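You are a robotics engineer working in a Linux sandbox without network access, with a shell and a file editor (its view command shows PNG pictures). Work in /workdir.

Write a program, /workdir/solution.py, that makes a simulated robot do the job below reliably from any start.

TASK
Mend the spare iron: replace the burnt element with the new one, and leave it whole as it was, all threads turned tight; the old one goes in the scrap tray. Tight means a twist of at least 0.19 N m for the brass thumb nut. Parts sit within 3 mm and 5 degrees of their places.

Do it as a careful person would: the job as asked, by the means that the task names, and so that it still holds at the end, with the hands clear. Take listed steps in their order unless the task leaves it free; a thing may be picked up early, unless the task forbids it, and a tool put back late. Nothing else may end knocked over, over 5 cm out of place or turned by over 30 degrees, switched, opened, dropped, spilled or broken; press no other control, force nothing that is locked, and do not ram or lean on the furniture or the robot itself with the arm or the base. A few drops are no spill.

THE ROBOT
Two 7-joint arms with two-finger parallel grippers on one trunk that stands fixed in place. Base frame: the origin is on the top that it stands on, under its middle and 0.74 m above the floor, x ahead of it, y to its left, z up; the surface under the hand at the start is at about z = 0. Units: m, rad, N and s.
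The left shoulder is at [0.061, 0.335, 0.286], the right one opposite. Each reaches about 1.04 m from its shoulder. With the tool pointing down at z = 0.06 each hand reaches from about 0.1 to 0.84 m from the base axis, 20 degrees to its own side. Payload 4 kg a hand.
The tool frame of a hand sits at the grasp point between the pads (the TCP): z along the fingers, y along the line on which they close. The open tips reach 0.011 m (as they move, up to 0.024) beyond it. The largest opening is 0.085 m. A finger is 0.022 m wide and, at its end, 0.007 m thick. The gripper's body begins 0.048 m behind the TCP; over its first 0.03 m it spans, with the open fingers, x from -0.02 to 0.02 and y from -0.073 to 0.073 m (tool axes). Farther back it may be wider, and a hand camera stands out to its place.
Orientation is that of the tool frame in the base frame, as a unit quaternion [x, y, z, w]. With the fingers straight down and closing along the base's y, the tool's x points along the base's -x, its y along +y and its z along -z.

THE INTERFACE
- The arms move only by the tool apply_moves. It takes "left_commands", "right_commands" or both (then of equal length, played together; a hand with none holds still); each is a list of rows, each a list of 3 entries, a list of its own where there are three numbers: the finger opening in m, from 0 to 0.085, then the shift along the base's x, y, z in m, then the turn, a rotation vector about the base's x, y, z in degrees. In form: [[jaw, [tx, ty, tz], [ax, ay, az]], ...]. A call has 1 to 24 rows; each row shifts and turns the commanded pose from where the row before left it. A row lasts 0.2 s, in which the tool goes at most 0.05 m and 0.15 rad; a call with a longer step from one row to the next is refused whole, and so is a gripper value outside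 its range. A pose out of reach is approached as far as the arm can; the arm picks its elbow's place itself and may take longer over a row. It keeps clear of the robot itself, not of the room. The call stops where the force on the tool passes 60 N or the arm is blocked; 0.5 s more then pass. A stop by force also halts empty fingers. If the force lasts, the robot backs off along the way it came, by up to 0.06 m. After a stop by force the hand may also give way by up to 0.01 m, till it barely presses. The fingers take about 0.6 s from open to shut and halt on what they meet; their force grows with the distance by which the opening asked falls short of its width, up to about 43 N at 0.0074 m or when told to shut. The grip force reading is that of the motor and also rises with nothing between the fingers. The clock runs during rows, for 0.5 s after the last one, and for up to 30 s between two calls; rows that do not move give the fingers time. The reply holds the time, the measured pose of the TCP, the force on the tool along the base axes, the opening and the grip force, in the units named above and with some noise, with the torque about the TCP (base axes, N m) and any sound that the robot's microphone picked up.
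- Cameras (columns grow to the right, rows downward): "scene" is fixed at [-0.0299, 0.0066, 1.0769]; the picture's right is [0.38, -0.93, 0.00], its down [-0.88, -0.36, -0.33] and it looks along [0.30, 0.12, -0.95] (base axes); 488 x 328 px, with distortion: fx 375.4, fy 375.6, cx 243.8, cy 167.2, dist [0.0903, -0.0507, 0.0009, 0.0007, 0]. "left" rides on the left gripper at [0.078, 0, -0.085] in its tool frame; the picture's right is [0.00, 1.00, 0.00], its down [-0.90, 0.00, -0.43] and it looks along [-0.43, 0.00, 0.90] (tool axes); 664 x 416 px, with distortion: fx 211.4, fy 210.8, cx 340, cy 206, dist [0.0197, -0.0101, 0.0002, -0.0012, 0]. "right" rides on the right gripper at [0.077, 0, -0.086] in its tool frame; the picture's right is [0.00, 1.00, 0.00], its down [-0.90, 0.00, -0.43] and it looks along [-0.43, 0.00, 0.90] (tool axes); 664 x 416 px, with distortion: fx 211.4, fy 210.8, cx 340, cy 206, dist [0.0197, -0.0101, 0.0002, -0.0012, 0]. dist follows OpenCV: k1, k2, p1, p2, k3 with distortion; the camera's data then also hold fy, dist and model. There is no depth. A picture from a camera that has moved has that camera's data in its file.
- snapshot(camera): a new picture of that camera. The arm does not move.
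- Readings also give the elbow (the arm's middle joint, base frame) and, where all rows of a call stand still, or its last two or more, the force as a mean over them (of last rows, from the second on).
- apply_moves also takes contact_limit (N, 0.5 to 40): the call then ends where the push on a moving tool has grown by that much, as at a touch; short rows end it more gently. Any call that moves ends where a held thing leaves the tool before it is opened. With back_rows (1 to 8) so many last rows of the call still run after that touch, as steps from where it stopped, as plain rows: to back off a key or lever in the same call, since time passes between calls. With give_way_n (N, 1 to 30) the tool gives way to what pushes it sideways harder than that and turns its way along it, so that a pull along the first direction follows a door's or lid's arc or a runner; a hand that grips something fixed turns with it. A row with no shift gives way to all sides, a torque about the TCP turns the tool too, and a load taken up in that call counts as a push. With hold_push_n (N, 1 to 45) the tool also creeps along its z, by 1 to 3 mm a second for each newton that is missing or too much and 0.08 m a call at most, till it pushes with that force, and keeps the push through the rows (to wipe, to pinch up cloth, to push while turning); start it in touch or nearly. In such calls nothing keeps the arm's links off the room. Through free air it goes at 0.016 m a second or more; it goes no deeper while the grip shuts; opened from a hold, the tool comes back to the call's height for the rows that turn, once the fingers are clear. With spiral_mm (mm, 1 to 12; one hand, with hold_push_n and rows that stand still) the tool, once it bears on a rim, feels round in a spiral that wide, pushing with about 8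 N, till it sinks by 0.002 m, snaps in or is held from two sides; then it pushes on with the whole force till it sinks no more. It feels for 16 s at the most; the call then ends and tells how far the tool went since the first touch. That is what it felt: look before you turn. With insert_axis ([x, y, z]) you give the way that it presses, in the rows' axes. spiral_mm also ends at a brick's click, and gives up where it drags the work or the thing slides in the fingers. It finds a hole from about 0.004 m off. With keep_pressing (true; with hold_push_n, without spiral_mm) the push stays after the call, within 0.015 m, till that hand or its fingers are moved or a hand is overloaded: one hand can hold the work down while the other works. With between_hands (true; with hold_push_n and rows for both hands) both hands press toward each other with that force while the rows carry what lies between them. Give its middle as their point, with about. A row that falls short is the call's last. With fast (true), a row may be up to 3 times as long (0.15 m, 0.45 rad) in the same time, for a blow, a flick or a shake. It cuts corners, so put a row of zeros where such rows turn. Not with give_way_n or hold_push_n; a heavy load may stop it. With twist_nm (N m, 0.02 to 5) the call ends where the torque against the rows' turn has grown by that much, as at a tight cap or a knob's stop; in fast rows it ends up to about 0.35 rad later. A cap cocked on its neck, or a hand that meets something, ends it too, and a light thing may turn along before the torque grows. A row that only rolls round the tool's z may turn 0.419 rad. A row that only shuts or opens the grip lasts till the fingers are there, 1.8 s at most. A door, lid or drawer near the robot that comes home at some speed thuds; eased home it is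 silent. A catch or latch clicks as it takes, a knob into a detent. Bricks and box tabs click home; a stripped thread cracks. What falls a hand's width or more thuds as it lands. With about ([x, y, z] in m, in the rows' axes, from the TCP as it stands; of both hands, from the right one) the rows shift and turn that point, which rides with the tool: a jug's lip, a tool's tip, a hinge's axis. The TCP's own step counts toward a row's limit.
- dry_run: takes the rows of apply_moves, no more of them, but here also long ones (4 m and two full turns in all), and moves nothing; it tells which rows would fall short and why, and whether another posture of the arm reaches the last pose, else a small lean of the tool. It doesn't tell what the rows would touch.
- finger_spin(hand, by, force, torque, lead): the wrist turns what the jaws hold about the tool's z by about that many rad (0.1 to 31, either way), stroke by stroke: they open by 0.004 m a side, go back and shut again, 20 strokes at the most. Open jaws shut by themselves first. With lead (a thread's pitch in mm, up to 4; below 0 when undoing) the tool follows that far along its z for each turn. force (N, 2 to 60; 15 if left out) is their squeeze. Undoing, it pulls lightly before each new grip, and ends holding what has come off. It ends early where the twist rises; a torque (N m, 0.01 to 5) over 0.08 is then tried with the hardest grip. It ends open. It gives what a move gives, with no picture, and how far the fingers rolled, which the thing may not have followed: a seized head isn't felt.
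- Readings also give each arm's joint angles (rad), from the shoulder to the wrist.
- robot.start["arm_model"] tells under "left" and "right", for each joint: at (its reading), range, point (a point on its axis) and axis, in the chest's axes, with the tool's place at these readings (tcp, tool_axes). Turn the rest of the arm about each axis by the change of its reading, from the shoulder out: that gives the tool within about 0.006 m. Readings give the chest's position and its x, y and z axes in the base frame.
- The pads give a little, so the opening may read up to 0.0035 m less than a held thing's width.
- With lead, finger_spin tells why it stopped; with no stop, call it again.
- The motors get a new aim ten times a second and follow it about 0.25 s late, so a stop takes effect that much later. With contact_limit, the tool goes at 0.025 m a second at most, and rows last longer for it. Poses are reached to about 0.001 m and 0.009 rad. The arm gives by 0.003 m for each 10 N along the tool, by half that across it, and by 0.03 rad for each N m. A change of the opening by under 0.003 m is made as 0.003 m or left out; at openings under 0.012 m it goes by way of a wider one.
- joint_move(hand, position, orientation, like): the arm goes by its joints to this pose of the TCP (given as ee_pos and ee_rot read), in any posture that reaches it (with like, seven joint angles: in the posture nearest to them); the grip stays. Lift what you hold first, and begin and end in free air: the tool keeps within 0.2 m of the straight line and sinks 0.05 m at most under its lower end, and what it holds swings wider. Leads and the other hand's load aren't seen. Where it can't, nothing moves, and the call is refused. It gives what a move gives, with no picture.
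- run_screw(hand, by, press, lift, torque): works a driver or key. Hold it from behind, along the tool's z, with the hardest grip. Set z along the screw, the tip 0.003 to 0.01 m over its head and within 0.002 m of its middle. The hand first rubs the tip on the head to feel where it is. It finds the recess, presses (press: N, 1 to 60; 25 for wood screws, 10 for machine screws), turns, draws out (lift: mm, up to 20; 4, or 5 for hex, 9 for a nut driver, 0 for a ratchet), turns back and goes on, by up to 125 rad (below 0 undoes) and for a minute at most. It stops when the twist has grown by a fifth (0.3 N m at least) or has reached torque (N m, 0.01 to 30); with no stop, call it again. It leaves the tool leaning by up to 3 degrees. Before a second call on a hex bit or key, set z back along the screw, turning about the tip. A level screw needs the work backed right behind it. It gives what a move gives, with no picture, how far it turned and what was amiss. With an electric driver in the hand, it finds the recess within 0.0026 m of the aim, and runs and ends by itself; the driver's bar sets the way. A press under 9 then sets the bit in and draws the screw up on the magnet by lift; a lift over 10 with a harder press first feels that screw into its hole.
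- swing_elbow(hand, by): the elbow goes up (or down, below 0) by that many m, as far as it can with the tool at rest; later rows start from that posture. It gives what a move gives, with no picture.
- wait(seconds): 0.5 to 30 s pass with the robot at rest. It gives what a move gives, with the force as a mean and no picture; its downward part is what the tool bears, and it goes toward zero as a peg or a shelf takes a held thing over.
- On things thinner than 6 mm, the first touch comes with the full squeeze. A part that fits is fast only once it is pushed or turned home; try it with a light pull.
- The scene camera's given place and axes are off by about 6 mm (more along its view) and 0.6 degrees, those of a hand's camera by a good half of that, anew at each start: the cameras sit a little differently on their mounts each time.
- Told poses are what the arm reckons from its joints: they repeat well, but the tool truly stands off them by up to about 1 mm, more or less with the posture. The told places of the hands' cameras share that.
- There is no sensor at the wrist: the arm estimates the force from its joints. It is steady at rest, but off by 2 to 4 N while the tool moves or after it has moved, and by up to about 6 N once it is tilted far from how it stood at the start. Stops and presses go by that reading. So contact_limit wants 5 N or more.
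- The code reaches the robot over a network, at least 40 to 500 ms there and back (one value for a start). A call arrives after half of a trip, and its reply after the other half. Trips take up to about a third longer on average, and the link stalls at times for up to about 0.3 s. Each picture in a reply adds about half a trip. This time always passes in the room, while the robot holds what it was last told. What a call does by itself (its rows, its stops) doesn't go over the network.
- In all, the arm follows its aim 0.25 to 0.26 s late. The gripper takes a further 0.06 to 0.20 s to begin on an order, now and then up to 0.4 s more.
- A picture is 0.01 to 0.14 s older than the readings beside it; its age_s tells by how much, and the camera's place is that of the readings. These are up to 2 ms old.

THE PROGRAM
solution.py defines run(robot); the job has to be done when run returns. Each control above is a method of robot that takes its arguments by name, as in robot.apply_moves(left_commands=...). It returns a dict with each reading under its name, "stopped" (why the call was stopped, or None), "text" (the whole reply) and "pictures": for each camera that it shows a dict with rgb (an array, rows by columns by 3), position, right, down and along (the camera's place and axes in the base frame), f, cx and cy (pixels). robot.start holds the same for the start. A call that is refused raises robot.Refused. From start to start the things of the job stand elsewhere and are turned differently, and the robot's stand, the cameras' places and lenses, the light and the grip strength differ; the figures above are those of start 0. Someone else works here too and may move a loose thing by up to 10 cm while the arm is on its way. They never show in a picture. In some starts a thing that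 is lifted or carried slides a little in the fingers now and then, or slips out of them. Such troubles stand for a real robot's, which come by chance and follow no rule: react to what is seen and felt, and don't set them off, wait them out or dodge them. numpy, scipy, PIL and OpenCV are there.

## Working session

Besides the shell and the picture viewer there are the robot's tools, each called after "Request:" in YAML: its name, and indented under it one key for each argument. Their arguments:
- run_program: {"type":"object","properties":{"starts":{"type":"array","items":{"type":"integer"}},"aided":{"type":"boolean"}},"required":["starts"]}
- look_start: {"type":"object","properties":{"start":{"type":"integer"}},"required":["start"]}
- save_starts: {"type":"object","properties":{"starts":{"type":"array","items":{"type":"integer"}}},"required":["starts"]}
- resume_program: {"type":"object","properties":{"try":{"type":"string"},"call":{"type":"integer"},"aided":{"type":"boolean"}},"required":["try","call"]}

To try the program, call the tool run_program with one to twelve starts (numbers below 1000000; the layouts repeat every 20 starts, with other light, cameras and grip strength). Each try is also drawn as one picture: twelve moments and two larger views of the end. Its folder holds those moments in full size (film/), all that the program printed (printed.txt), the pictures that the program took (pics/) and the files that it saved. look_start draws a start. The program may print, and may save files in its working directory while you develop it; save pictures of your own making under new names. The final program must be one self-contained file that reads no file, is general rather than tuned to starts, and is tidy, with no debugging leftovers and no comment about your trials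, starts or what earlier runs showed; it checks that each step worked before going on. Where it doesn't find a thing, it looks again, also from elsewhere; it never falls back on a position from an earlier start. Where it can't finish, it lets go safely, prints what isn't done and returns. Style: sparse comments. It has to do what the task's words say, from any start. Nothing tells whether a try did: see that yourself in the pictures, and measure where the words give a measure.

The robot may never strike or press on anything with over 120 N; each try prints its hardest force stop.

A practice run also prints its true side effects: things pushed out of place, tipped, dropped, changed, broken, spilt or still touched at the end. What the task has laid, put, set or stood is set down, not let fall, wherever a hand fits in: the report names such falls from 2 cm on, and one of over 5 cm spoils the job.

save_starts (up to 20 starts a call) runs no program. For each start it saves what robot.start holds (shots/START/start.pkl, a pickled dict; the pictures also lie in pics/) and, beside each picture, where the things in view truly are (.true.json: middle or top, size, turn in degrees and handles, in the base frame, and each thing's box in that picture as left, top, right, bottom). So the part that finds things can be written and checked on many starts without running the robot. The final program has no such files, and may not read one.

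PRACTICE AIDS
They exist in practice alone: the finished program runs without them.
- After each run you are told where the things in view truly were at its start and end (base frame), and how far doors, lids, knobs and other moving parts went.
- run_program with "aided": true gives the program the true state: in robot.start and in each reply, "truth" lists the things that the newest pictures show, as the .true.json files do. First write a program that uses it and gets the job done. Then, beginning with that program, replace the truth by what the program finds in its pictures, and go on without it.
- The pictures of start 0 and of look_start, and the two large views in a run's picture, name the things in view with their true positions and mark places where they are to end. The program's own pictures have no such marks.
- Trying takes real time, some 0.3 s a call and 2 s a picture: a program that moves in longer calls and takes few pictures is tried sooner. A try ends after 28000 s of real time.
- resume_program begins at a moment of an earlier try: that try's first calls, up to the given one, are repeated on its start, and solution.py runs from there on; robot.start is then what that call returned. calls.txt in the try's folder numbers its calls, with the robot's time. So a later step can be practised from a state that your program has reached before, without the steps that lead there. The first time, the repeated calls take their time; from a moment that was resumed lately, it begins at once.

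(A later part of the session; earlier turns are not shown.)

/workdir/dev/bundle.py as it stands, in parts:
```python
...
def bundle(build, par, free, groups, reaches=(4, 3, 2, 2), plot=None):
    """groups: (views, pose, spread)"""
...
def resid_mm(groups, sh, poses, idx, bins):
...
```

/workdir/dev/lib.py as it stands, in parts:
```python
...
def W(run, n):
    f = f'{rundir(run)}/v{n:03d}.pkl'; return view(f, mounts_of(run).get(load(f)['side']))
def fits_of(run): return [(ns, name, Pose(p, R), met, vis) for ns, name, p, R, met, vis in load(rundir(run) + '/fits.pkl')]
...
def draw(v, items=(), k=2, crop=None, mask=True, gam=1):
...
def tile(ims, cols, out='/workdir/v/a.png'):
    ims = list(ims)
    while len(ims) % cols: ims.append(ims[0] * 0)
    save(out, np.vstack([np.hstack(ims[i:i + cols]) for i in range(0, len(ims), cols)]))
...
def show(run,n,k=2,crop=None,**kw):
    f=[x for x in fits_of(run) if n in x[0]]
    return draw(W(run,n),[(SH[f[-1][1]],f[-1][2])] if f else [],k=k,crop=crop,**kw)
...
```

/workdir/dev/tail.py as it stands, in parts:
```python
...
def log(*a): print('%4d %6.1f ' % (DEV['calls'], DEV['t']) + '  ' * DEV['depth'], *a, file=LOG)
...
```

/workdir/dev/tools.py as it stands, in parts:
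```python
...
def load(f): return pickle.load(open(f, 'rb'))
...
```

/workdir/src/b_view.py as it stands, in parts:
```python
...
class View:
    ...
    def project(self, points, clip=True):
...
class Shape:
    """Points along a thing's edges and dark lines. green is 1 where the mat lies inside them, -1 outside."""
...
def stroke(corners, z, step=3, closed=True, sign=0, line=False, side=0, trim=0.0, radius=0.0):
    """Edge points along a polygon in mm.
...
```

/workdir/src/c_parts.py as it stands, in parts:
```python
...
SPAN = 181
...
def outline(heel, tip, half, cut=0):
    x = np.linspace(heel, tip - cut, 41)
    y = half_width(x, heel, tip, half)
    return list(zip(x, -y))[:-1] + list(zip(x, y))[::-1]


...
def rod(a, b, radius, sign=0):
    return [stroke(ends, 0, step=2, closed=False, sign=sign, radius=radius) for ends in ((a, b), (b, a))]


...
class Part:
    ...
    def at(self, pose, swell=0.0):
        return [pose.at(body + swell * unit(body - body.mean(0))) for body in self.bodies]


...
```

```bash
cd /workdir && sed -n '/===== 1/,/TROUBLE/p' runs/020_start2/log.txt | cut -c1-210; echo; sed -n '/===== 4/,/TROUBLE/p' runs/020_start7/log.txt | grep -v " reach " | cut -c1-210
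```

```text
  23   57.3  ===== 1 take the heel nut off
  26   65.6  reach 0.001 0.6 (0.1 0.7 36.5 a0.3) (0.1 -0.4 0.1 a0.4) F [-1. -1.  2.]
  27   65.6  look 9 left (229.3 -28.4 144.1 y75.21 t0.36) w 0.0361 F [-1.3 -1.3  1.7]
  29   71.1  !! swing_elbow {'hand': 'left', 'by': 0.03928490993577105} 
  30   72.0  reach 0.001 0.6 (-0.0 -0.6 35.3 a0.4) (-0.2 0.5 -0.3 a0.4) F [-1. -1.  0.]
  31   72.0  look 10 left (229.0 -27.5 143.7 y-19.92 t0.36) w 0.0361 F [-0.7 -0.6  0.1]
  31   72.0  settle [v9 v10] heel nut (228.9 -27.8 56.0 y-90.03 t0.00) d [-0.2 -0.4 -1. ] [ 0.  0. -0.] met 0.86 vis 0.83
  32   76.1  feel left (228.9 -27.8 83.0 y-19.73 t0.00) -> 0.0000
  33   76.1  look 11 left (229.5 -28.2 85.3 y-20.04 t0.81) w 0.0361 F [-2.2  0.6  3.3]
  33   76.1  settle [v9 v11] heel nut (229.2 -27.5 56.1 y-90.03 t0.00) d [-0.3  0.3  0.1] [ 0.  0. -0.] met 0.76 vis 0.83
  37   79.9  reach (0.3 -0.7 2.2 a0.9) (-0.2 -0.3 2.1 a0.5) (-0.9 0.8 0.3 a0.3) (-1.6 1.1 -0.9 a0.3) (-1.4 1.0 -0.8 a0.6) F [-5.  7.  8.]
  39   85.4  spin 270 got -0.1 drift [1.6 0.4 0.1] F [-4.  5.  8.] T [0.05, -0.12, 0.13] w 0.0239
  41   86.9  look 12 left (230.7 -27.2 82.4 y-109.13 t0.83) w 0.0338 F [-1.4  0.3 -1.2]
  42   91.3  spin -271 got 0.5 drift [7.3 0.  1.6] F [7. 7. 8.] T [-0.73, 0.22, 0.47] w 0.0331
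  43   91.3  look 13 left (238.0 -27.2 84.0 y-19.58 t0.26) w 0.0331 F [7.2 7.4 7.6]
  43   91.3  settle [v12 v13] heel nut (229.9 -28.8 56.1 y-90.03 t0.00) d [1.3 0.7 0. ] [ 0. -0.  0.] met 0.54 vis 0.79
  43   91.3  TROUBLE the heel nut is not on its stud

 273  440.3  ===== 4 take the pressure plate off
 273  440.3  plan pressure plate [(374.4 -12.0 0.0 y-89.99 t0.00)] -> [left (88.0 0.0 34.0 y-0.00 t0.00) (374.4 -12.0 0.0 y-89.99 t0.00)]
 273  440.3  take left pressure plate (88.0 0.0 34.0 y-0.00 t0.00)
 277  445.2    look 57 left (230.4 35.0 107.1 y-89.92 t0.32) w 0.0337 F [0.8 0.5 0.9]
 277  445.2    settle [v57] pressure plate (228.2 123.1 23.2 y-90.03 t0.00) d [-0.2 -1.2  0. ] [ 0.   -0.   -0.04] met 0.88 vis 0.85
 278  448.8    feel left (228.2 35.1 57.2 y-90.03 t0.00) -> 0.0000
 280  449.7    look 58 left (228.3 35.0 57.0 y-89.84 t0.16) w 0.0337 F [ 0.3 -0.7  0.2]
 280  449.7    settle [v58] pressure plate (228.3 123.3 23.2 y-90.08 t0.00) d [-0.2  0.1  0. ] [ 0.   -0.   -0.05] met 0.62 vis 0.78
 280  449.7    settle [v58] pressure plate (228.5 123.2 24.1 y-90.16 t0.94) d [-0.1  0.2  0.9] [ 0.93  0.13 -0.13] met 0.79 vis 0.78
 281  451.1    feel left (227.7 35.1 57.9 y-90.16 t0.94) -> 0.0000
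 283  452.1    look 59 left (227.7 35.1 58.1 y-90.32 t1.13) w 0.0337 F [0.4 0.5 0.5]
 283  452.1    settle [v59] pressure plate (228.6 123.3 24.1 y-90.14 t0.94) d [-0.1  0.1 -0. ] [-0.   -0.    0.02] met 0.84 vis 0.77
 285  453.6    look 60 left (228.0 34.7 58.5 y-90.00 t0.92) w 0.0132 F [-0.6 -0.9 -0.8]
 285  453.6  lift left
 286  455.4    feel left (228.0 34.7 70.5 y-90.00 t0.92) 20 -> 0.0000
 288  457.3    look 61 left (227.3 35.0 113.5 y-89.84 t0.99) w 0.0128 F [-0.7 -2.1 -4.3]
 288  457.3    settle [v61] pressure plate (226.8 123.0 78.4 y-89.90 t2.01) d [ 0.1  0.  -0.6] [ 0.99 -0.28  0.05] met 0.81 vis 0.69
 288  457.3  put_aside left
 288  457.3    free_spot pressure plate left (88.2 1.6 34.7 y0.07 t1.10) (374.4 -12.0 0.0 y-89.99 t0.00) -> (374.4 -12.0 0.0 y-89.99 t0.00)
 288  457.3    set_down left (374.4 -12.0 0.0 y-89.99 t0.00)
 290  462.0      !! swing_elbow {'hand': 'left', 'by': 0.024710535315957127} 
 292  463.3      look 62 left (376.1 -99.8 74.7 y-90.16 t0.99) w 0.0128 F [-1.1 -0.4 -4.7]
 292  463.3      settle [v62] pressure plate (374.7 -11.6 40.0 y-90.14 t0.77) d [-0.2 -0.2  0.4] [-0.81  0.37  0.08] met 0.92 vis 0.69
 296  467.8      feel left (375.6 -100.2 34.2 y-90.01 t0.21) -> 0.0000
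 296  467.8      release left pressure plate
 299  470.2      look 63 left (376.7 -99.9 84.7 y-89.68 t0.26) w 0.0264 F [-0.2 -0.3 -1.6]
 299  470.2      settle [v63] pressure plate (375.0 -12.0 0.0 y-89.66 t0.00) d [-0.   0.6  0. ] [ 0.   -0.    0.33] met 0.93 vis 0.83
 299  470.2     T new element [0.306, -0.262, 0.012] -12.0 0
 299  470.2     T pressure plate [0.376, -0.112, 0.013] -90.0 0
 299  470.2     T iron cover [0.381, 0.146, 0.05] -90.0 0
 299  470.2     T brass thumb nut [0.278, -0.105, 0.016] 72.0 0
 299  470.2     T brass thumb nut [0.18, -0.106, 0.016] 105.0 0
 299  470.2     T burnt element [0.228, 0.024, 0.033] -90.0 0
 299  470.2     T rubber service mat [0.229, 0.02, 0.005] -90.0 0
 299  470.2     T soleplate [0.229, 0.021, 0.038] -90.0 0
 299  470.2  ===== 5 put the burnt element in the scrap tray
 305  479.4  look 64 left (364.4 402.4 199.5 y-180.00 t0.23) w 0.0847 F [-1.5  0.5 -1.2]
 305  479.4  settle [v64] scrap tray (253.6 373.9 -0.0 y73.54 t0.00) d [-2.2  0.4 -0. ] [ 0.   -0.   -0.04] met 0.89 vis 0.51
 305  479.4  plan burnt element [(225.5 278.9 4.0 y73.54 t0.00) (281.6 468.8 4.0 y-106.46 t0.00)] [0 180] range(-20, 31, 5) -> [right (37.0 0.0 28.5 y180.00 t0.00) (225.5 278.9 4.0 y73.54 t0.00)]
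 305  479.4  take right burnt element (37.0 0.0 28.5 y180.00 t0.00)
 312  493.8    look 65 right (229.5 86.5 98.8 y90.16 t0.26) w 0.0464 F [-1.8  0.8  4.9]
 312  493.8    settle [v65] burnt element (228.3 123.4 20.2 y-90.02 t0.00) d [-0.4 -1.2  0. ] [-0.    0.   -0.03] met 0.76 vis 0.77
 313  497.5    feel right (228.2 86.4 48.7 y89.98 t0.00) -> 0.0000
 318  501.1    look 66 right (228.4 86.7 49.2 y90.16 t0.41) w 0.0464 F [-1.7  0.9  2.5]
 318  501.1    settle [v66] burnt element (227.4 124.0 20.2 y-89.57 t0.00) d [-0.6 -0.9  0. ] [-0.    0.    0.45] met 0.53 vis 0.67
 318  501.1    settle [v66] burnt element (227.9 123.6 21.0 y-90.10 t0.24) d [-0.2 -0.3  0.8] [ 0.18 -0.17 -0.08] met 0.73 vis 0.67
 319  502.6    feel right (227.8 86.7 49.6 y89.90 t0.24) -> 0.0000
 324  506.2    look 67 right (228.1 87.3 49.2 y89.68 t0.41) w 0.0464 F [-1.1  1.2  0. ]
 324  506.2    settle [v67] burnt element (228.0 123.6 21.0 y-90.05 t0.25) d [ 0.  0. -0.] [ 0.   -0.    0.05] met 0.73 vis 0.67
 326  508.4    look 68 right (227.9 87.1 50.0 y89.68 t0.32) w 0.0240 F [-0.2  1.4  1.3]
 326  508.4  lift right
 327  510.0    feel right (227.9 87.1 62.0 y89.68 t0.32) 20 -> 0.0000
 329  511.9    look 69 right (227.9 86.8 107.6 y89.68 t0.32) w 0.0240 F [-3.3  0.  -1.2]
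 329  511.9    settle [v69] burnt element (227.9 123.1 78.6 y-90.11 t0.41) d [ 0. -0.  0.] [ 0.2  -0.   -0.04] met 0.71 vis 0.58
 331  519.4  !! swing_elbow {'hand': 'right', 'by': 0.019373054464394857} 
 332  519.4  look 70 right (338.3 255.5 180.1 y-106.83 t0.26) w 0.0240 F [ 0.9  3.2 -0.4]
 332  519.4  settle [v70] scrap tray (253.3 374.3 -0.0 y73.36 t0.00) d [0.4 0.3 0. ] [ 0.    0.   -0.18] met 0.90 vis 0.36
 332  519.4  set_down right (225.0 279.4 4.0 y73.36 t0.00)
 337  524.6    look 71 right (235.8 313.9 72.6 y-106.67 t0.16) w 0.0240 F [-1.9  2.6  1.6]
 337  524.6    settle [v71] burnt element (225.9 278.5 45.0 y73.42 t0.46) d [-0.3 -0.2  1.3] [-0.12  0.47 -0.13] met 0.66 vis 0.57
 340  528.5    feel right (234.9 314.6 31.2 y-106.73 t0.30) -> 0.0000
 340  528.5    release right burnt element
 343  530.9    look 72 right (234.4 314.5 80.9 y-106.67 t0.36) w 0.0381 F [0.  1.1 1. ]
 343  530.9    settle [v72] burnt element (224.8 280.0 4.0 y73.40 t0.00) d [0.5 0.3 0. ] [-0.    0.    0.03] met 0.77 vis 0.73
 343  530.9     T new element [0.306, -0.262, 0.012] -12.0 0
 343  530.9     T pressure plate [0.376, -0.112, 0.013] -90.0 0
 343  530.9     T iron cover [0.381, 0.146, 0.05] -90.0 0
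 343  530.9     T brass thumb nut [0.278, -0.105, 0.016] 72.0 0
 343  530.9     T brass thumb nut [0.18, -0.106, 0.016] 105.0 0
 343  530.9     T burnt element [0.253, 0.376, 0.016] 73.0 0
 343  530.9     T scrap tray [0.252, 0.375, 0.014] -107.0 0
 343  530.9     T soleplate [0.229, 0.021, 0.038] -90.0 0
 343  530.9     T rubber service mat [0.229, 0.02, 0.005] -90.0 0
 343  530.9     T rack of blue arms [0.28, 0.325, -0.251] -90.0 0
 343  530.9  ===== 6 fit the new element
 343  530.9  plan new element [(229.4 122.9 20.2 y-89.99 t0.00)] [0 180] range(-20, 31, 5) -> [left (37.0 0.0 28.5 y-0.00 t0.00) (229.4 122.9 20.2 y-89.99 t0.00)]
 343  530.9  measure_iron left (37.0 0.0 28.5 y-0.00 t0.00) new element
 349  548.4    look 73 left (229.8 33.1 169.6 y-89.84 t0.26) w 0.0847 F [ 0.  -0.3 -1.1]
 351  549.8    look 74 left (229.4 32.9 110.5 y-89.84 t0.47) w 0.0847 F [ 0.6 -0.7 -0.1]
 351  549.8    settle [v73 v74] sole (228.5 123.8 20.2 y-89.48 t0.00) d [-0.8 -0.9  0. ] [-0.    0.    0.52] met 0.50 vis 1.00
 351  549.8    settle [v73 v74] sole (228.5 123.8 20.2 y-89.47 t0.00) d [2.5 1.8 0. ] [-0.    0.    0.52] met 0.50 vis 1.00
 351  549.8  TROUBLE the soleplate cannot be made out
```

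```bash
cd /workdir && sed -n '/===== 4/,/===== 5/p' runs/020_start0/log.txt | grep -v "  T " | cut -c1-210; python - <<'EOF'
exec(open('dev/lib.py').read())
last=None
for f in sorted(glob.glob('runs/020_start7/v*.pkl')):
    d=load(f)
    for t in d['truth'] or []:
        if t['name']=='iron leaflet' and t['centre']!=last: print(f,d['side'],d['p'].round(2),t['centre'],t['yaw']); last=t['centre']
c=(150,30,520,350)
tile([show('020_start0',63,crop=c),show('020_start0',65,crop=c),show('020_start0',66,crop=c),show('020_start7',74,crop=c)],2)
EOF
```

```text
 317  509.6  ===== 4 take the pressure plate off
 317  509.6  plan pressure plate [(426.7 37.0 0.0 y-90.01 t0.00)] -> [left (88.0 0.0 34.0 y-0.00 t0.00) (426.7 37.0 0.0 y-90.01 t0.00)]
 317  509.6  take left pressure plate (88.0 0.0 34.0 y-0.00 t0.00)
 320  514.6    reach 0.001 0.6 (0.5 -0.1 72.9 a0.3) (0.3 0.5 -0.5 a0.3) F [ 1. -0. -1.]
 321  514.6    look 63 left (282.0 84.6 106.7 y-90.16 t0.26) w 0.0336 F [ 1.2 -0.5 -0.9]
 321  514.6    settle [v63] pressure plate (282.4 172.6 23.2 y-90.03 t0.00) d [-0.5  0.7 -0. ] [ 0.   -0.   -0.02] met 0.88 vis 0.85
 322  518.2    feel left (282.4 84.6 57.2 y-90.03 t0.00) -> 0.0000
 326  521.9    reach (-0.3 -0.2 0.5 a0.5) (0.0 -0.6 -0.1 a0.5) (-0.1 -0.1 -0.3 a0.1) (-0.1 -0.1 0.5 a0.3) (-0.2 0.1 -0.6 a0.1) F [ 1. -0.  0.]
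 327  521.9    look 64 left (282.2 84.7 56.6 y-90.08 t0.11) w 0.0336 F [ 0.8 -0.1  0.3]
 327  521.9    settle [v64] pressure plate (282.4 172.5 23.2 y-89.99 t0.00) d [ 0.1 -0.   0. ] [0.   0.   0.04] met 0.72 vis 0.71
 329  523.6    look 65 left (282.1 85.2 56.8 y-90.16 t0.26) w 0.0127 F [-0.8  0.3  1. ]
 329  523.6  lift left
 330  525.2    feel left (282.1 85.2 68.8 y-90.16 t0.26) 20 -> 0.0000
 332  527.1    look 66 left (282.5 85.4 113.1 y-90.16 t0.32) w 0.0127 F [ 0.3  0.1 -3.5]
 332  527.1    settle [v66] pressure plate (283.3 172.6 79.9 y-90.27 t1.15) d [0.4 0.  0.5] [ 1.07  0.1  -0.36] met 0.84 vis 0.63
 332  527.1  put_aside left
 332  527.1    free_spot pressure plate left (87.2 0.3 33.3 y0.11 t0.83) (426.7 37.0 0.0 y-90.01 t0.00) -> (426.7 37.0 0.0 y-90.01 t0.00)
 332  527.1    set_down left (426.7 37.0 0.0 y-90.01 t0.00)
 334  531.1      !! apply_moves {} heard: thud
 334  531.1      reach 0.001 0.6 (-0.0 -0.8 105.7 a0.5) (0.6 -0.1 0.6 a0.3) F [ 0.  2. -4.]
 335  531.1      look 67 left (427.6 -50.2 73.9 y-90.16 t0.92) w 0.0127 F [ 0.3  1.5 -3.7]
 335  531.1      settle [v67] pressure plate (427.6 37.7 40.0 y-90.22 t0.25) d [-0.9 -0.1 -0.3] [ 0.04 -0.03  0.05] met 0.90 vis 0.65
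 339  535.3      reach 0.001 (0.5 0.8 28.4 a0.3) (-0.1 0.6 0.2 a0.3) (-0.8 0.3 -0.5 a0.6) (0.4 -0.3 0.2 a0.6) (0.3 -0.5 0.1 a0.4) F [ 1.  0. -4.]
 340  537.1        !! apply_moves {'contact_limit': 8} stopped in row 4 (left hand): the force on the tool changed by as much as was asked; the commanded pose now lies on the row's line, as far along as the too
 342  539.5        !! apply_moves {'contact_limit': 8} stopped in row 2 (left hand): the force on the tool changed by as much as was asked; the commanded pose now lies on the row's line, as far along as the too
 342  539.5      feel left (427.1 -51.0 32.8 y-89.95 t0.86) -> 0.0035
 342  539.5      release left pressure plate
 345  542.0      look 68 left (427.1 -50.8 86.4 y-89.84 t0.92) w 0.0265 F [ 0.2 -0.1  0.6]
 345  542.0      settle [v68] pressure plate (427.3 37.7 -0.0 y-90.60 t0.00) d [-0.6  0.6 -0. ] [ 0.   -0.   -0.59] met 0.55 vis 0.82
 345  542.0      settle [v68] pressure plate (427.8 36.8 3.5 y-89.95 t1.14) d [0.2 1.1 3.5] [-1.14  0.03  0.05] met 0.87 vis 0.83
 345  542.0  ===== 5 put the burnt element in the scrap tray
runs/020_start7/v001.pkl left [0.38 0.35 0.25] [0.568, -0.008, 0.133] -91.0
runs/020_start7/v073.pkl left [0.23 0.03 0.17] [0.596, -0.027, 0.133] -89.0
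```

View /workdir/v/a.png

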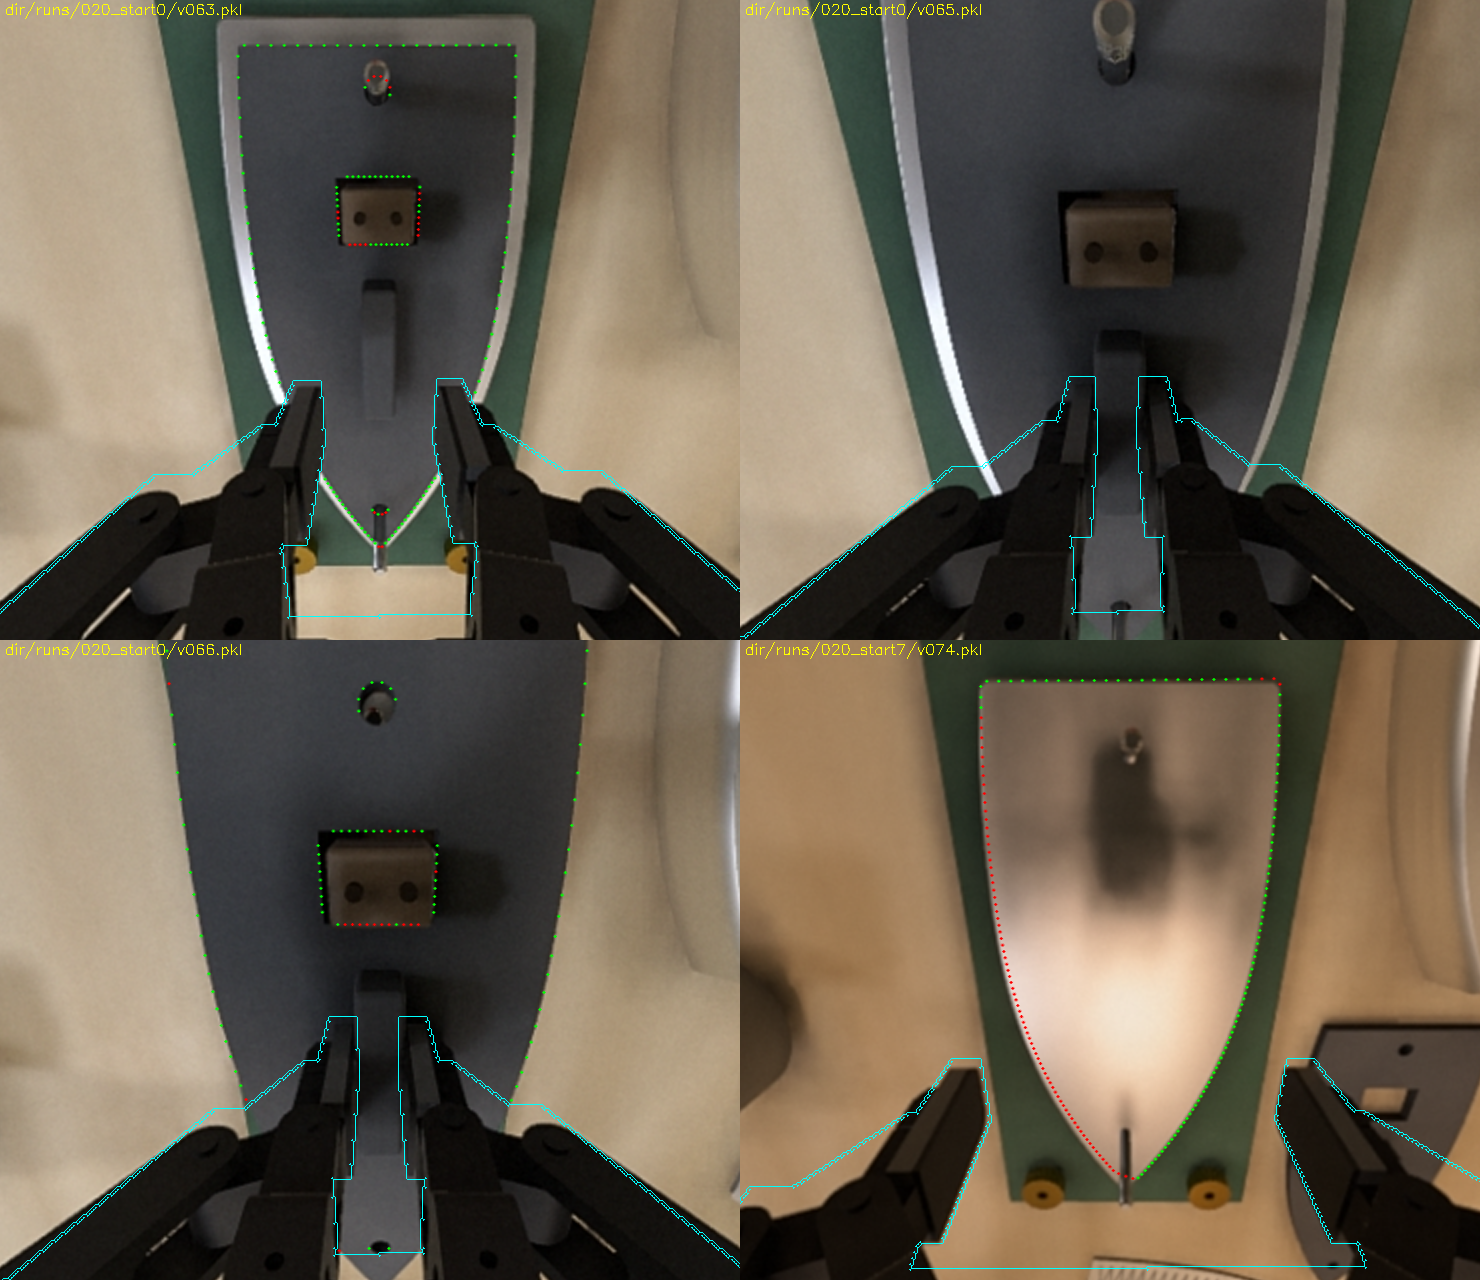

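```bash
cd /workdir && python - <<'EOF'
exec(open('dev/lib.py').read())
for run,ns in (('020_start0',range(63,69)),('019_start0',range(61,67)),('020_start7',range(57,63))):
  for n in ns:
    d=load(f'runs/{run}/v{n:03d}.pkl')
    print(run,n,[(t['name'][:6],t['centre'],t['yaw'],t['tilt']) for t in d['truth'] if t['name'] in('burnt element','pressure plate','soleplate')])
c=(270,90,400,200)
tile([show('020_start0',n,k=4,crop=c,gam=.6,mask=False) for n in (64,65,66,67)]+[show('019_start0',n,k=4,crop=c,gam=.6,mask=False) for n in (62,63)],3)
EOF
sed -n 328,336p runs/020_start0/calls.txt
```

```text
020_start0 63 [('pressu', [0.281, 0.074, 0.036], -90.0, 0), ('burnt ', [0.281, 0.074, 0.033], -90.0, 0), ('solepl', [0.281, 0.072, 0.038], -90.0, 0)]
020_start0 64 [('pressu', [0.281, 0.074, 0.036], -90.0, 0), ('burnt ', [0.281, 0.074, 0.033], -90.0, 0), ('solepl', [0.281, 0.072, 0.038], -90.0, 0)]
020_start0 65 [('pressu', [0.281, 0.074, 0.036], -90.0, 0), ('burnt ', [0.282, 0.074, 0.033], -90.0, 0), ('solepl', [0.281, 0.072, 0.038], -90.0, 0)]
020_start0 66 [('pressu', [0.282, 0.074, 0.093], -90.0, 0), ('burnt ', [0.282, 0.074, 0.089], -90.0, 0), ('solepl', [0.281, 0.072, 0.038], -90.0, 0)]
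020_start0 67 [('pressu', [0.426, -0.061, 0.053], -90.0, 1), ('burnt ', [0.425, -0.059, 0.012], -91.0, 0), ('solepl', [0.281, 0.072, 0.038], -90.0, 0)]
020_start0 68 [('pressu', [0.426, -0.062, 0.016], -90.0, 0), ('burnt ', [0.425, -0.06, 0.012], -91.0, 0), ('solepl', [0.281, 0.072, 0.038], -90.0, 0)]
019_start0 61 [('pressu', [0.281, 0.075, 0.036], -90.0, 0), ('burnt ', [0.281, 0.075, 0.033], -90.0, 0), ('solepl', [0.281, 0.073, 0.038], -90.0, 0)]
019_start0 62 [('pressu', [0.281, 0.075, 0.036], -90.0, 0), ('burnt ', [0.281, 0.075, 0.033], -90.0, 0), ('solepl', [0.281, 0.073, 0.038], -90.0, 0)]
019_start0 63 [('pressu', [0.281, 0.075, 0.036], -90.0, 0), ('burnt ', [0.281, 0.075, 0.033], -90.0, 0), ('solepl', [0.281, 0.073, 0.038], -90.0, 0)]
019_start0 64 [('pressu', [0.282, 0.075, 0.093], -90.0, 0), ('burnt ', [0.281, 0.075, 0.033], -90.0, 0), ('solepl', [0.281, 0.073, 0.038], -90.0, 0)]
019_start0 65 [('pressu', [0.426, -0.062, 0.053], -90.0, 1), ('burnt ', [0.281, 0.075, 0.033], -90.0, 0), ('solepl', [0.281, 0.073, 0.038], -90.0, 0)]
019_start0 66 [('pressu', [0.426, -0.062, 0.013], -90.0, 0), ('burnt ', [0.281, 0.075, 0.033], -90.0, 0), ('solepl', [0.281, 0.073, 0.038], -90.0, 0)]
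020_start7 57 [('pressu', [0.229, 0.024, 0.036], -90.0, 0), ('burnt ', [0.229, 0.024, 0.033], -90.0, 0), ('solepl', [0.229, 0.021, 0.038], -90.0, 0)]
020_start7 58 [('pressu', [0.229, 0.024, 0.036], -90.0, 0), ('burnt ', [0.229, 0.024, 0.033], -90.0, 0), ('solepl', [0.229, 0.021, 0.038], -90.0, 0)]
020_start7 59 [('pressu', [0.229, 0.024, 0.036], -90.0, 0), ('burnt ', [0.229, 0.024, 0.033], -90.0, 0), ('solepl', [0.229, 0.021, 0.038], -90.0, 0)]
020_start7 60 [('pressu', [0.228, 0.024, 0.036], -90.0, 0), ('burnt ', [0.228, 0.024, 0.033], -90.0, 0), ('solepl', [0.229, 0.021, 0.038], -90.0, 0)]
020_start7 61 [('pressu', [0.227, 0.024, 0.091], -90.0, 1), ('burnt ', [0.228, 0.024, 0.033], -90.0, 0), ('solepl', [0.229, 0.021, 0.038], -90.0, 0)]
020_start7 62 [('pressu', [0.375, -0.111, 0.052], -90.0, 1), ('burnt ', [0.228, 0.024, 0.033], -90.0, 0), ('solepl', [0.229, 0.021, 0.038], -90.0, 0)]
328 523.6 s apply_moves
329 523.8 s snapshot
330 525.2 s apply_moves
331 527.1 s apply_moves
332 527.3 s snapshot
333 529.8 s apply_moves
334 531.1 s apply_moves
335 531.3 s snapshot
336 532.4 s apply_moves
```

View /workdir/v/a.png

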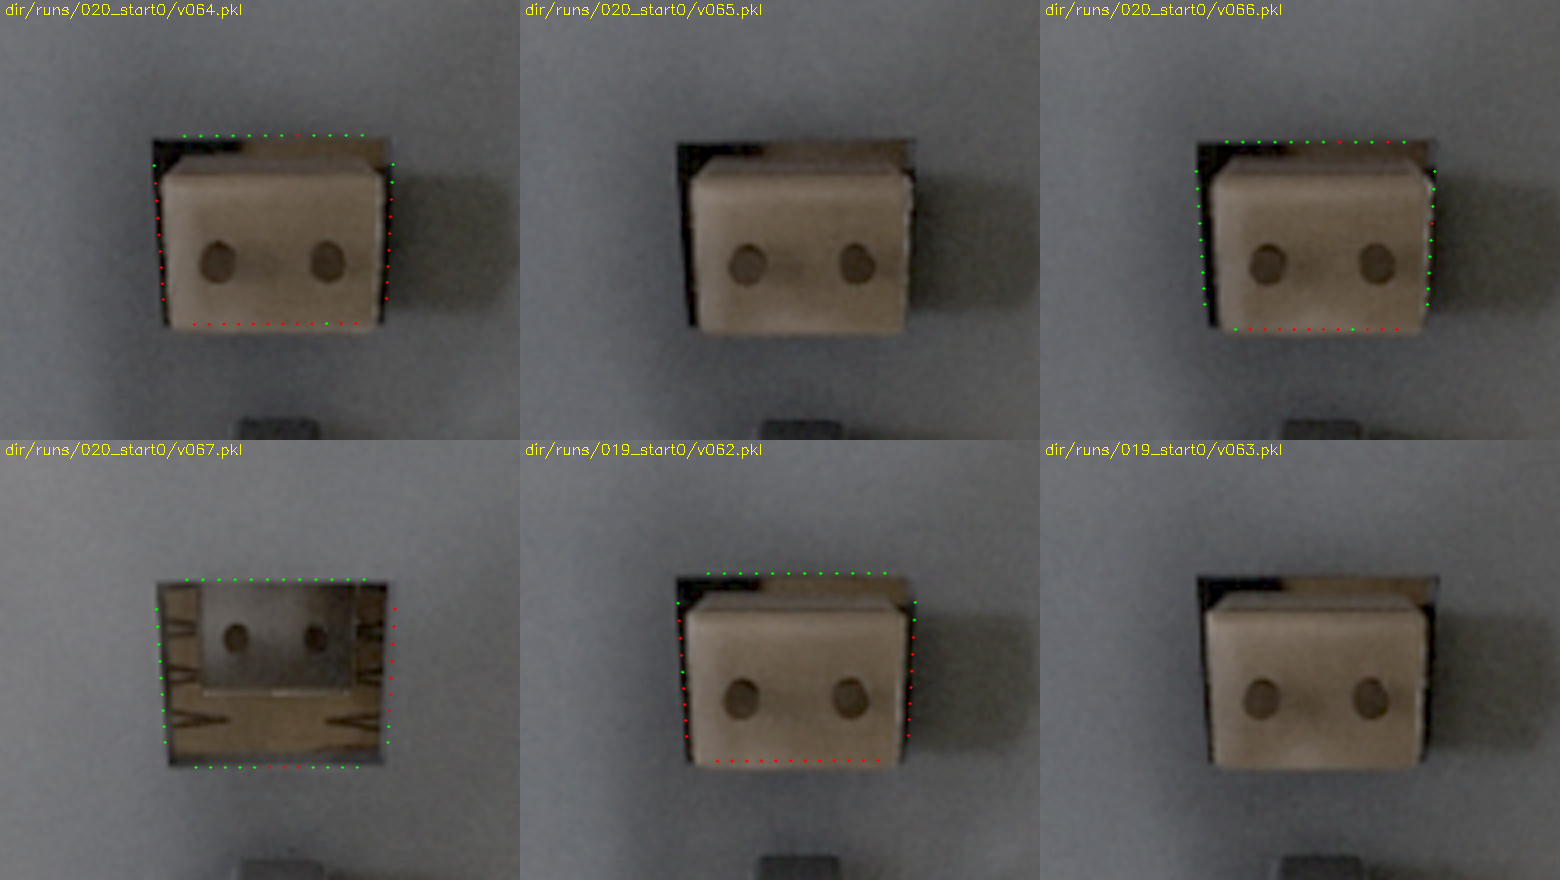

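```bash
cd /workdir && cat dev/bundle.py; python - <<'EOF'
import re,glob,numpy as np
np.set_printoptions(suppress=True,precision=2)
for f in sorted(glob.glob('runs/020*/log.txt')):
    A,B,first=[],[],[]
    for l in open(f):
        if ' reach ' not in l: continue
        r=np.array([[float(x) for x in m] for m in re.findall(r'\((\S+) (\S+) (\S+) a(\S+)\)',l)])
        for a,b in zip(r,r[1:]):
            if abs(a[:3]).max()<1.5: A.append(a);B.append(b)
            elif abs(a[:3]).max()>3: first.append(b)
    A,B,first=map(np.array,(A,B,first))
    if len(A)<10: continue
    print(f,len(A),'before rms',A.std(0),'after rms',B.std(0),'slope',np.array([np.polyfit(A[:,i],B[:,i],1)[0] for i in range(3)]),'after long move',len(first),first.mean(0),first.std(0))
EOF
grep " spin " runs/020_start7/log.txt | cut -c1-130 | head -20
```

```text
exec(open('/workdir/dev/lib.py').read())
def bundle(build, par, free, groups, reaches=(4, 3, 2, 2), plot=None):
    """groups: (views, pose, spread)"""
    par = dict(par); names = [n for n in par if n in free] if free else list(par)
    groups = [(vs, fit(vs, build(par), p, sp)[0], np.array(sp) * ([MM] * 3 + [np.pi / 180] * 3), p) for vs, p, sp in groups]
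    n = len(names); x = np.zeros(n + 6 * len(groups))
    spread = np.concatenate([np.full(n, 3.0)] + [g[2] for g in groups])
    base = np.concatenate([np.zeros(n)] + [np.r_[(g[3].inv() @ g[1]).p, rotvec((g[3].inv() @ g[1]).R)] for g in groups])
    def model(x):
        q = dict(par)
        for i, k in enumerate(names): q[k] = par[k] + x[i]
        return q, build(q), [g[1] @ Pose(x[n + 6 * i:n + 6 * i + 3], rot(x[n + 6 * i + 3:n + 6 * i + 6])) for i, g in enumerate(groups)]
    for reach in reaches:
        q, sh, poses = model(x)
        tr = [[trace(v, sh, p, reach) for v in g[0]] for g, p in zip(groups, poses)]
        w = np.concatenate([t[3] for ts in tr for t in ts])
        def res(d):
            q, sh, poses = model(x + d)
            return np.concatenate([misses(v, sh, p, t) for g, p, ts in zip(groups, poses, tr) for v, t in zip(g[0], ts)]), w
        x = x + solve(res, len(x), (x + base, spread), reach / 5)
    q, sh, poses = model(x)
    print({k: round(float(q[k]), 2) for k in q})
    for g, p in zip(groups, poses):
        d = g[3].inv() @ p; s = ''
        for v in g[0]:
            t = trace(v, sh, p, 2); m = misses(v, sh, p, t); s += ' %s %d %.2f|' % (os.path.basename(v.name)[:-4], len(m), np.median(abs(m)) if len(m) else 0)
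        print('  d', (d.p * 1e3).round(2), np.degrees(rotvec(d.R)).round(2), s)
    return q, sh, poses
def resid_mm(groups, sh, poses, idx, bins):
    out = [[] for _ in bins[1:]]
    for g, p in zip(groups, poses):
        for v in g[0]:
            t = trace(v, sh, p, 2); m = misses(v, sh, p, t)
            P = sh.points[t[0]]; N = np.cross(sh.tangents[t[0]], UP)
            k = np.sum((v.project(p.at(P + N * 1e-4)) - v.project(p.at(P))) * t[2], 1) / 0.1
            for i, mm, kk, w, pp in zip(t[0], m, k, t[3], P):
                b = np.searchsorted(bins, pp[0] * 1e3) - 1
                if i in idx and w > .5 and 0 <= b < len(out): out[b].append(-mm / kk)
    print('   outward', [round(float(np.median(o)), 2) if o else None for o in out])
runs/020_start0/log.txt 112 before rms [0.5  0.49 0.47 0.15] after rms [0.45 0.47 0.46 0.13] slope [-0.4  -0.44 -0.46] after long move 26 [ 0.08  0.12 -0.03  0.36] [0.43 0.38 0.4  0.13]
runs/020_start7/log.txt 100 before rms [0.59 0.54 0.54 0.13] after rms [0.54 0.51 0.47 0.14] slope [-0.43 -0.44 -0.33] after long move 20 [ 0.16  0.14 -0.02  0.37] [0.53 0.29 0.53 0.1 ]
  40   96.5  spin 270 got 0.3 drift [-1.1  0.5  0.6] F [-3. -0.  4.] T [0.11, -0.05, -0.06] w 0.0249
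  43  102.2  spin -270 got -0.1 drift [-0.3  0.  -0.1] F [-1. -0.  3.] T [0.23, -0.02, 0.0] w 0.0337
  50  111.7  spin 270 got 0.3 drift [ 0.4 -0.3  0.4] F [-0. -2.  4.] T [0.23, 0.13, 0.06] w 0.0249
  53  117.3  spin -270 got -0.3 drift [-0.7  0.2  0.6] F [ 0. -1.  1.] T [0.4, -0.07, 0.16] w 0.0343
  60  126.8  spin 270 got 0.2 drift [-0.6  0.1  0.5] F [-1.  1.  0.] T [0.14, -0.13, -0.02] w 0.0244
  63  132.6  spin -270 got -0.3 drift [-0.3  0.7  0.2] F [-1. -0.  4.] T [0.53, -0.29, -0.14] w 0.0337
  70  142.2  spin 270 got 0.1 drift [ 0.4 -0.3  0.5] F [-1.  1.  2.] T [-0.21, -0.27, -0.18] w 0.0244
  73  147.9  spin -270 got -0.3 drift [-1.5  0.2 -0.1] F [-1.  1.  3.] T [0.26, -0.17, -0.04] w 0.0343
  80  157.5  spin 270 got 0.3 drift [ 0.4 -0.3  0.4] F [-3. -1.  4.] T [0.31, -0.41, -0.18] w 0.0244
  83  163.2  spin -270 got -0.3 drift [-0.5  0.3  0.8] F [-1.  2.  1.] T [0.03, -0.21, -0.24] w 0.0337
  90  172.6  spin 270 got 0.2 drift [-0.8  0.2  0.6] F [-2.  1.  4.] T [0.37, -0.22, 0.02] w 0.0244
  93  178.3  spin -270 got -0.3 drift [0.4 0.4 0.5] F [1. 0. 2.] T [0.2, 0.09, 0.06] w 0.0337
 100  188.0  spin 270 got 0.0 drift [-0.8  0.1  0.3] F [-3.  3.  3.] T [0.17, -0.45, -0.16] w 0.0244
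 103  193.7  spin -270 got -0.4 drift [0.2 0.6 0.6] F [-1. -0.  0.] T [0.21, -0.24, -0.06] w 0.0337
 110  203.0  spin 270 got 0.1 drift [ 0.7 -0.1  0.5] F [ 0. -0.  4.] T [0.12, -0.01, 0.02] w 0.024
 150  267.6  spin 270 got 0.5 drift [2.3 1.5 0.8] F [3. 2. 2.] T [0.16, 0.18, -0.16] w 0.0244
 153  273.6  spin -271 got -0.7 drift [-0.9 -1.6 -0.8] F [ 0. -2. -0.] T [0.29, 0.1, 0.01] w 0.0343
 159  282.2  spin 270 got 0.5 drift [0.8 1.1 0.4] F [1. 1. 1.] T [0.24, 0.14, -0.13] w 0.0244
 162  287.8  spin -270 got -0.3 drift [ 0.5 -0.8  0.5] F [0. 0. 0.] T [-0.04, 0.18, -0.04] w 0.0343
 169  297.0  spin 270 got 0.6 drift [0.1 0.7 0.2] F [ 1.  1. -1.] T [-0.07, 0.09, -0.1] w 0.024
```

```bash
cd /workdir && cat > dev/m2.py <<'EOF'
exec(open('/workdir/dev/bundle.py').read())
def build(q):
    s=Shape(stroke(outline(q['heel'],q['tip'],q['half'],6)[1:-1],q['z'],step=4,side=1,closed=False), stroke([(q['heel'],45),(q['heel'],-45)],q['z'],step=4,closed=False,side=1),
       *rod((SPAN,0,14),(SPAN,0,44),q['r']), *rod((0,0,14),(0,0,44),q['r']))
    return s
G=[]
for run,ns in (('020_start7',(73,74)),('020_start0',(81,82))):
    vs=[W(run,n) for n in ns]; p=[f for f in fits_of(run) if f[1]=='sole'][0][2]
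    G.append((vs,p,(3,3,.3,.1,.1,2)))
q,sh,poses=bundle(build,dict(heel=-22,tip=225,half=57.5,z=-2,r=3),None,G,reaches=(4,3,2,2,2))
resid_mm(G,sh,poses,range(len(sh.points)-60),np.arange(-25,240,20))
ims=[]
for (vs,_,_),p in zip(G,poses):
    ims+= [draw(vs[1],[(sh,p)],k=3,crop=(240,30,440,360),mask=False,gam=.7)]
tile(ims,2)
EOF
python dev/m2.py
```

```text
{'heel': -19.93, 'tip': 226.95, 'half': 56.65, 'z': 0.83, 'r': 2.8}
  d [-0.1  -0.61  0.07] [ 0.01 -0.02 -0.54]  v073 239 0.18| v074 239 0.16|
  d [-0.47 -0.06 -0.04] [-0.04  0.01 -0.15]  v081 239 0.15| v082 239 0.14|
   outward [0.04, 0.1, 0.05, -0.02, -0.03, 0.01, -0.03, -0.08, -0.01, -0.0, -0.03, 0.05, 0.28]
```

View /workdir/v/a.png

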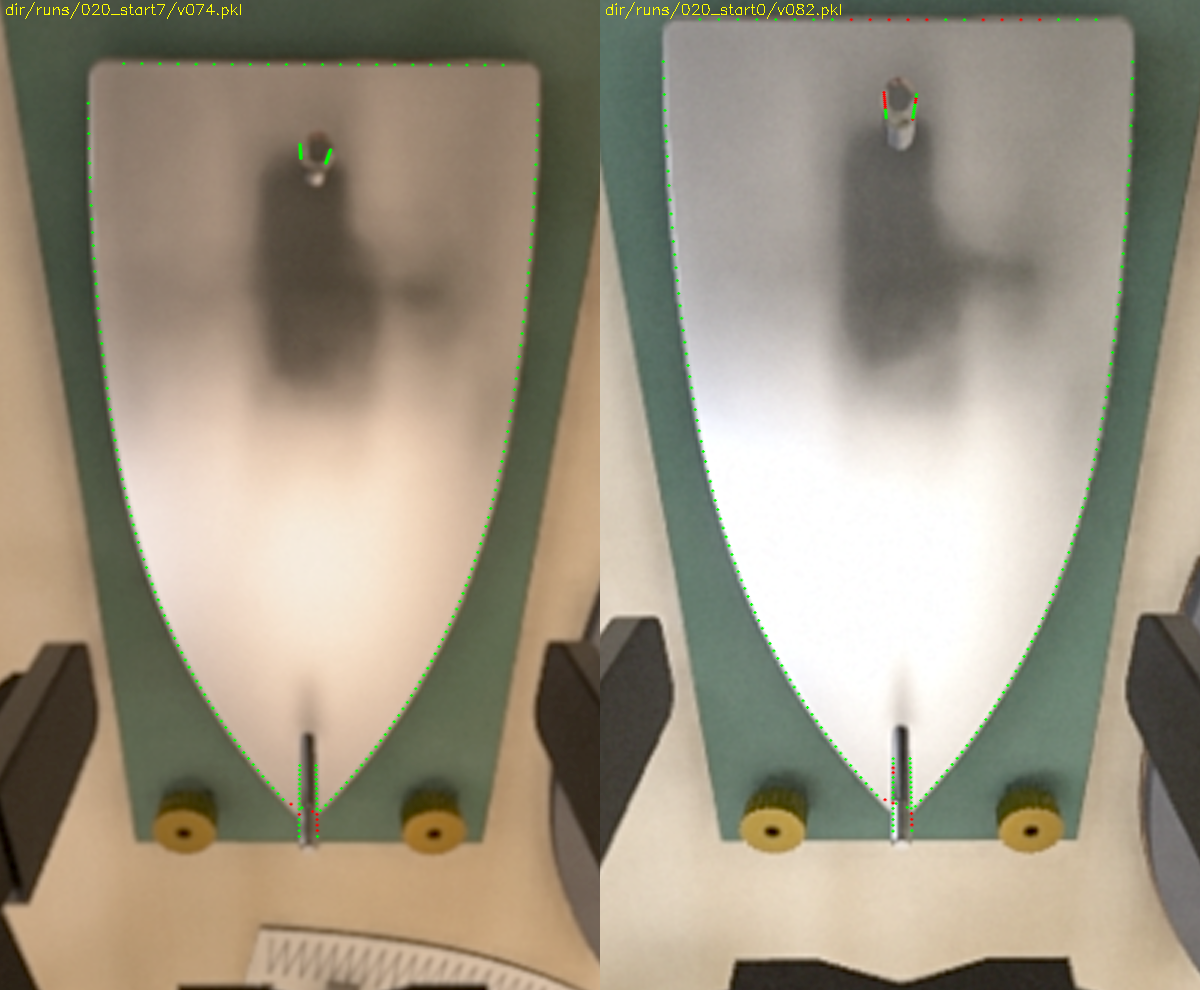

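```bash
cd /workdir && ls runs/010_start0/*.pkl | xargs -n1 basename | tr '\n' ' '; cat > dev/m2.py <<'EOF'
exec(open('/workdir/dev/bundle.py').read())
def build(q):
    s=Shape(stroke(outline(q['heel'],q['tip'],q['half'],6)[1:-1],q['z'],step=4,side=1,closed=False), stroke([(q['heel'],45),(q['heel'],-45)],q['z'],step=4,closed=False,side=1),
       *rod((SPAN,0,14),(SPAN,0,44),q['r']), *rod((0,0,14),(0,0,44),q['r']))
    return s
G=[]
p=[f for f in fits_of('020_start0') if f[1]=='sole'][0][2]
for ns in ((71,),(72,),(73,),(86,),(87,),(81,82)):
    G.append(([W('020_start0',n) for n in ns],p,(3,3,1,.2,.2,2)))
G.append(([W('020_start7',n) for n in (73,74)],[f for f in fits_of('020_start7') if f[1]=='sole'][0][2],(3,3,1,.2,.2,2)))
q,sh,poses=bundle(build,dict(heel=-21,tip=226,half=56.6,z=0,r=2.8),['heel','tip','half','r'],G,reaches=(3,2,2,2))
ims=[]
for (vs,_,_),p in list(zip(G,poses))[:4]:
    c=vs[0].project(p.at([[.1,0,0]]))[0].astype(int)
    ims+= [draw(vs[0],[(sh,p)],k=3,crop=(c[0]-125,c[1]-55,c[0]+125,c[1]+55),mask=False,gam=.7)]
tile(ims,2)
EOF
python dev/m2.py
```

```text
b0.pkl b1.pkl b_grip.pkl b_pre.pkl b_side.pkl b_tray.pkl b_up.pkl cv0.pkl cv1.pkl cv2.pkl cv3.pkl ne0.pkl ne1.pkl ne2.pkl ne3.pkl pl_grip.pkl pl_hover.pkl pl_pre.pkl pl_side.pkl pl_table.pkl pl_table2.pkl pl_up.pkl s0.pkl s1.pkl s2.pkl s3.pkl {'heel': -20.48, 'tip': 227.41, 'half': 56.93, 'z': 0.0, 'r': 2.8}
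  d [-1.13 -3.    0.6 ] [-0.05 -0.    0.24]  v071 165 0.18|
  d [-1.13 -2.58  0.73] [-0.05 -0.02  0.21]  v072 161 0.10|
  d [-1.74 -2.61  0.51] [ 0.03  0.03 -0.25]  v073 161 0.18|
  d [-1.71 -2.79  0.51] [-0.   -0.02 -0.26]  v086 161 0.14|
  d [-1.17 -2.83  0.62] [-0.03  0.01  0.24]  v087 161 0.09|
  d [-0.09 -0.05 -0.13] [-0.11 -0.02 -0.14]  v081 239 0.17| v082 239 0.15|
  d [ 0.25 -0.61 -0.04] [ 0.05 -0.08 -0.54]  v073 239 0.17| v074 239 0.17|
```

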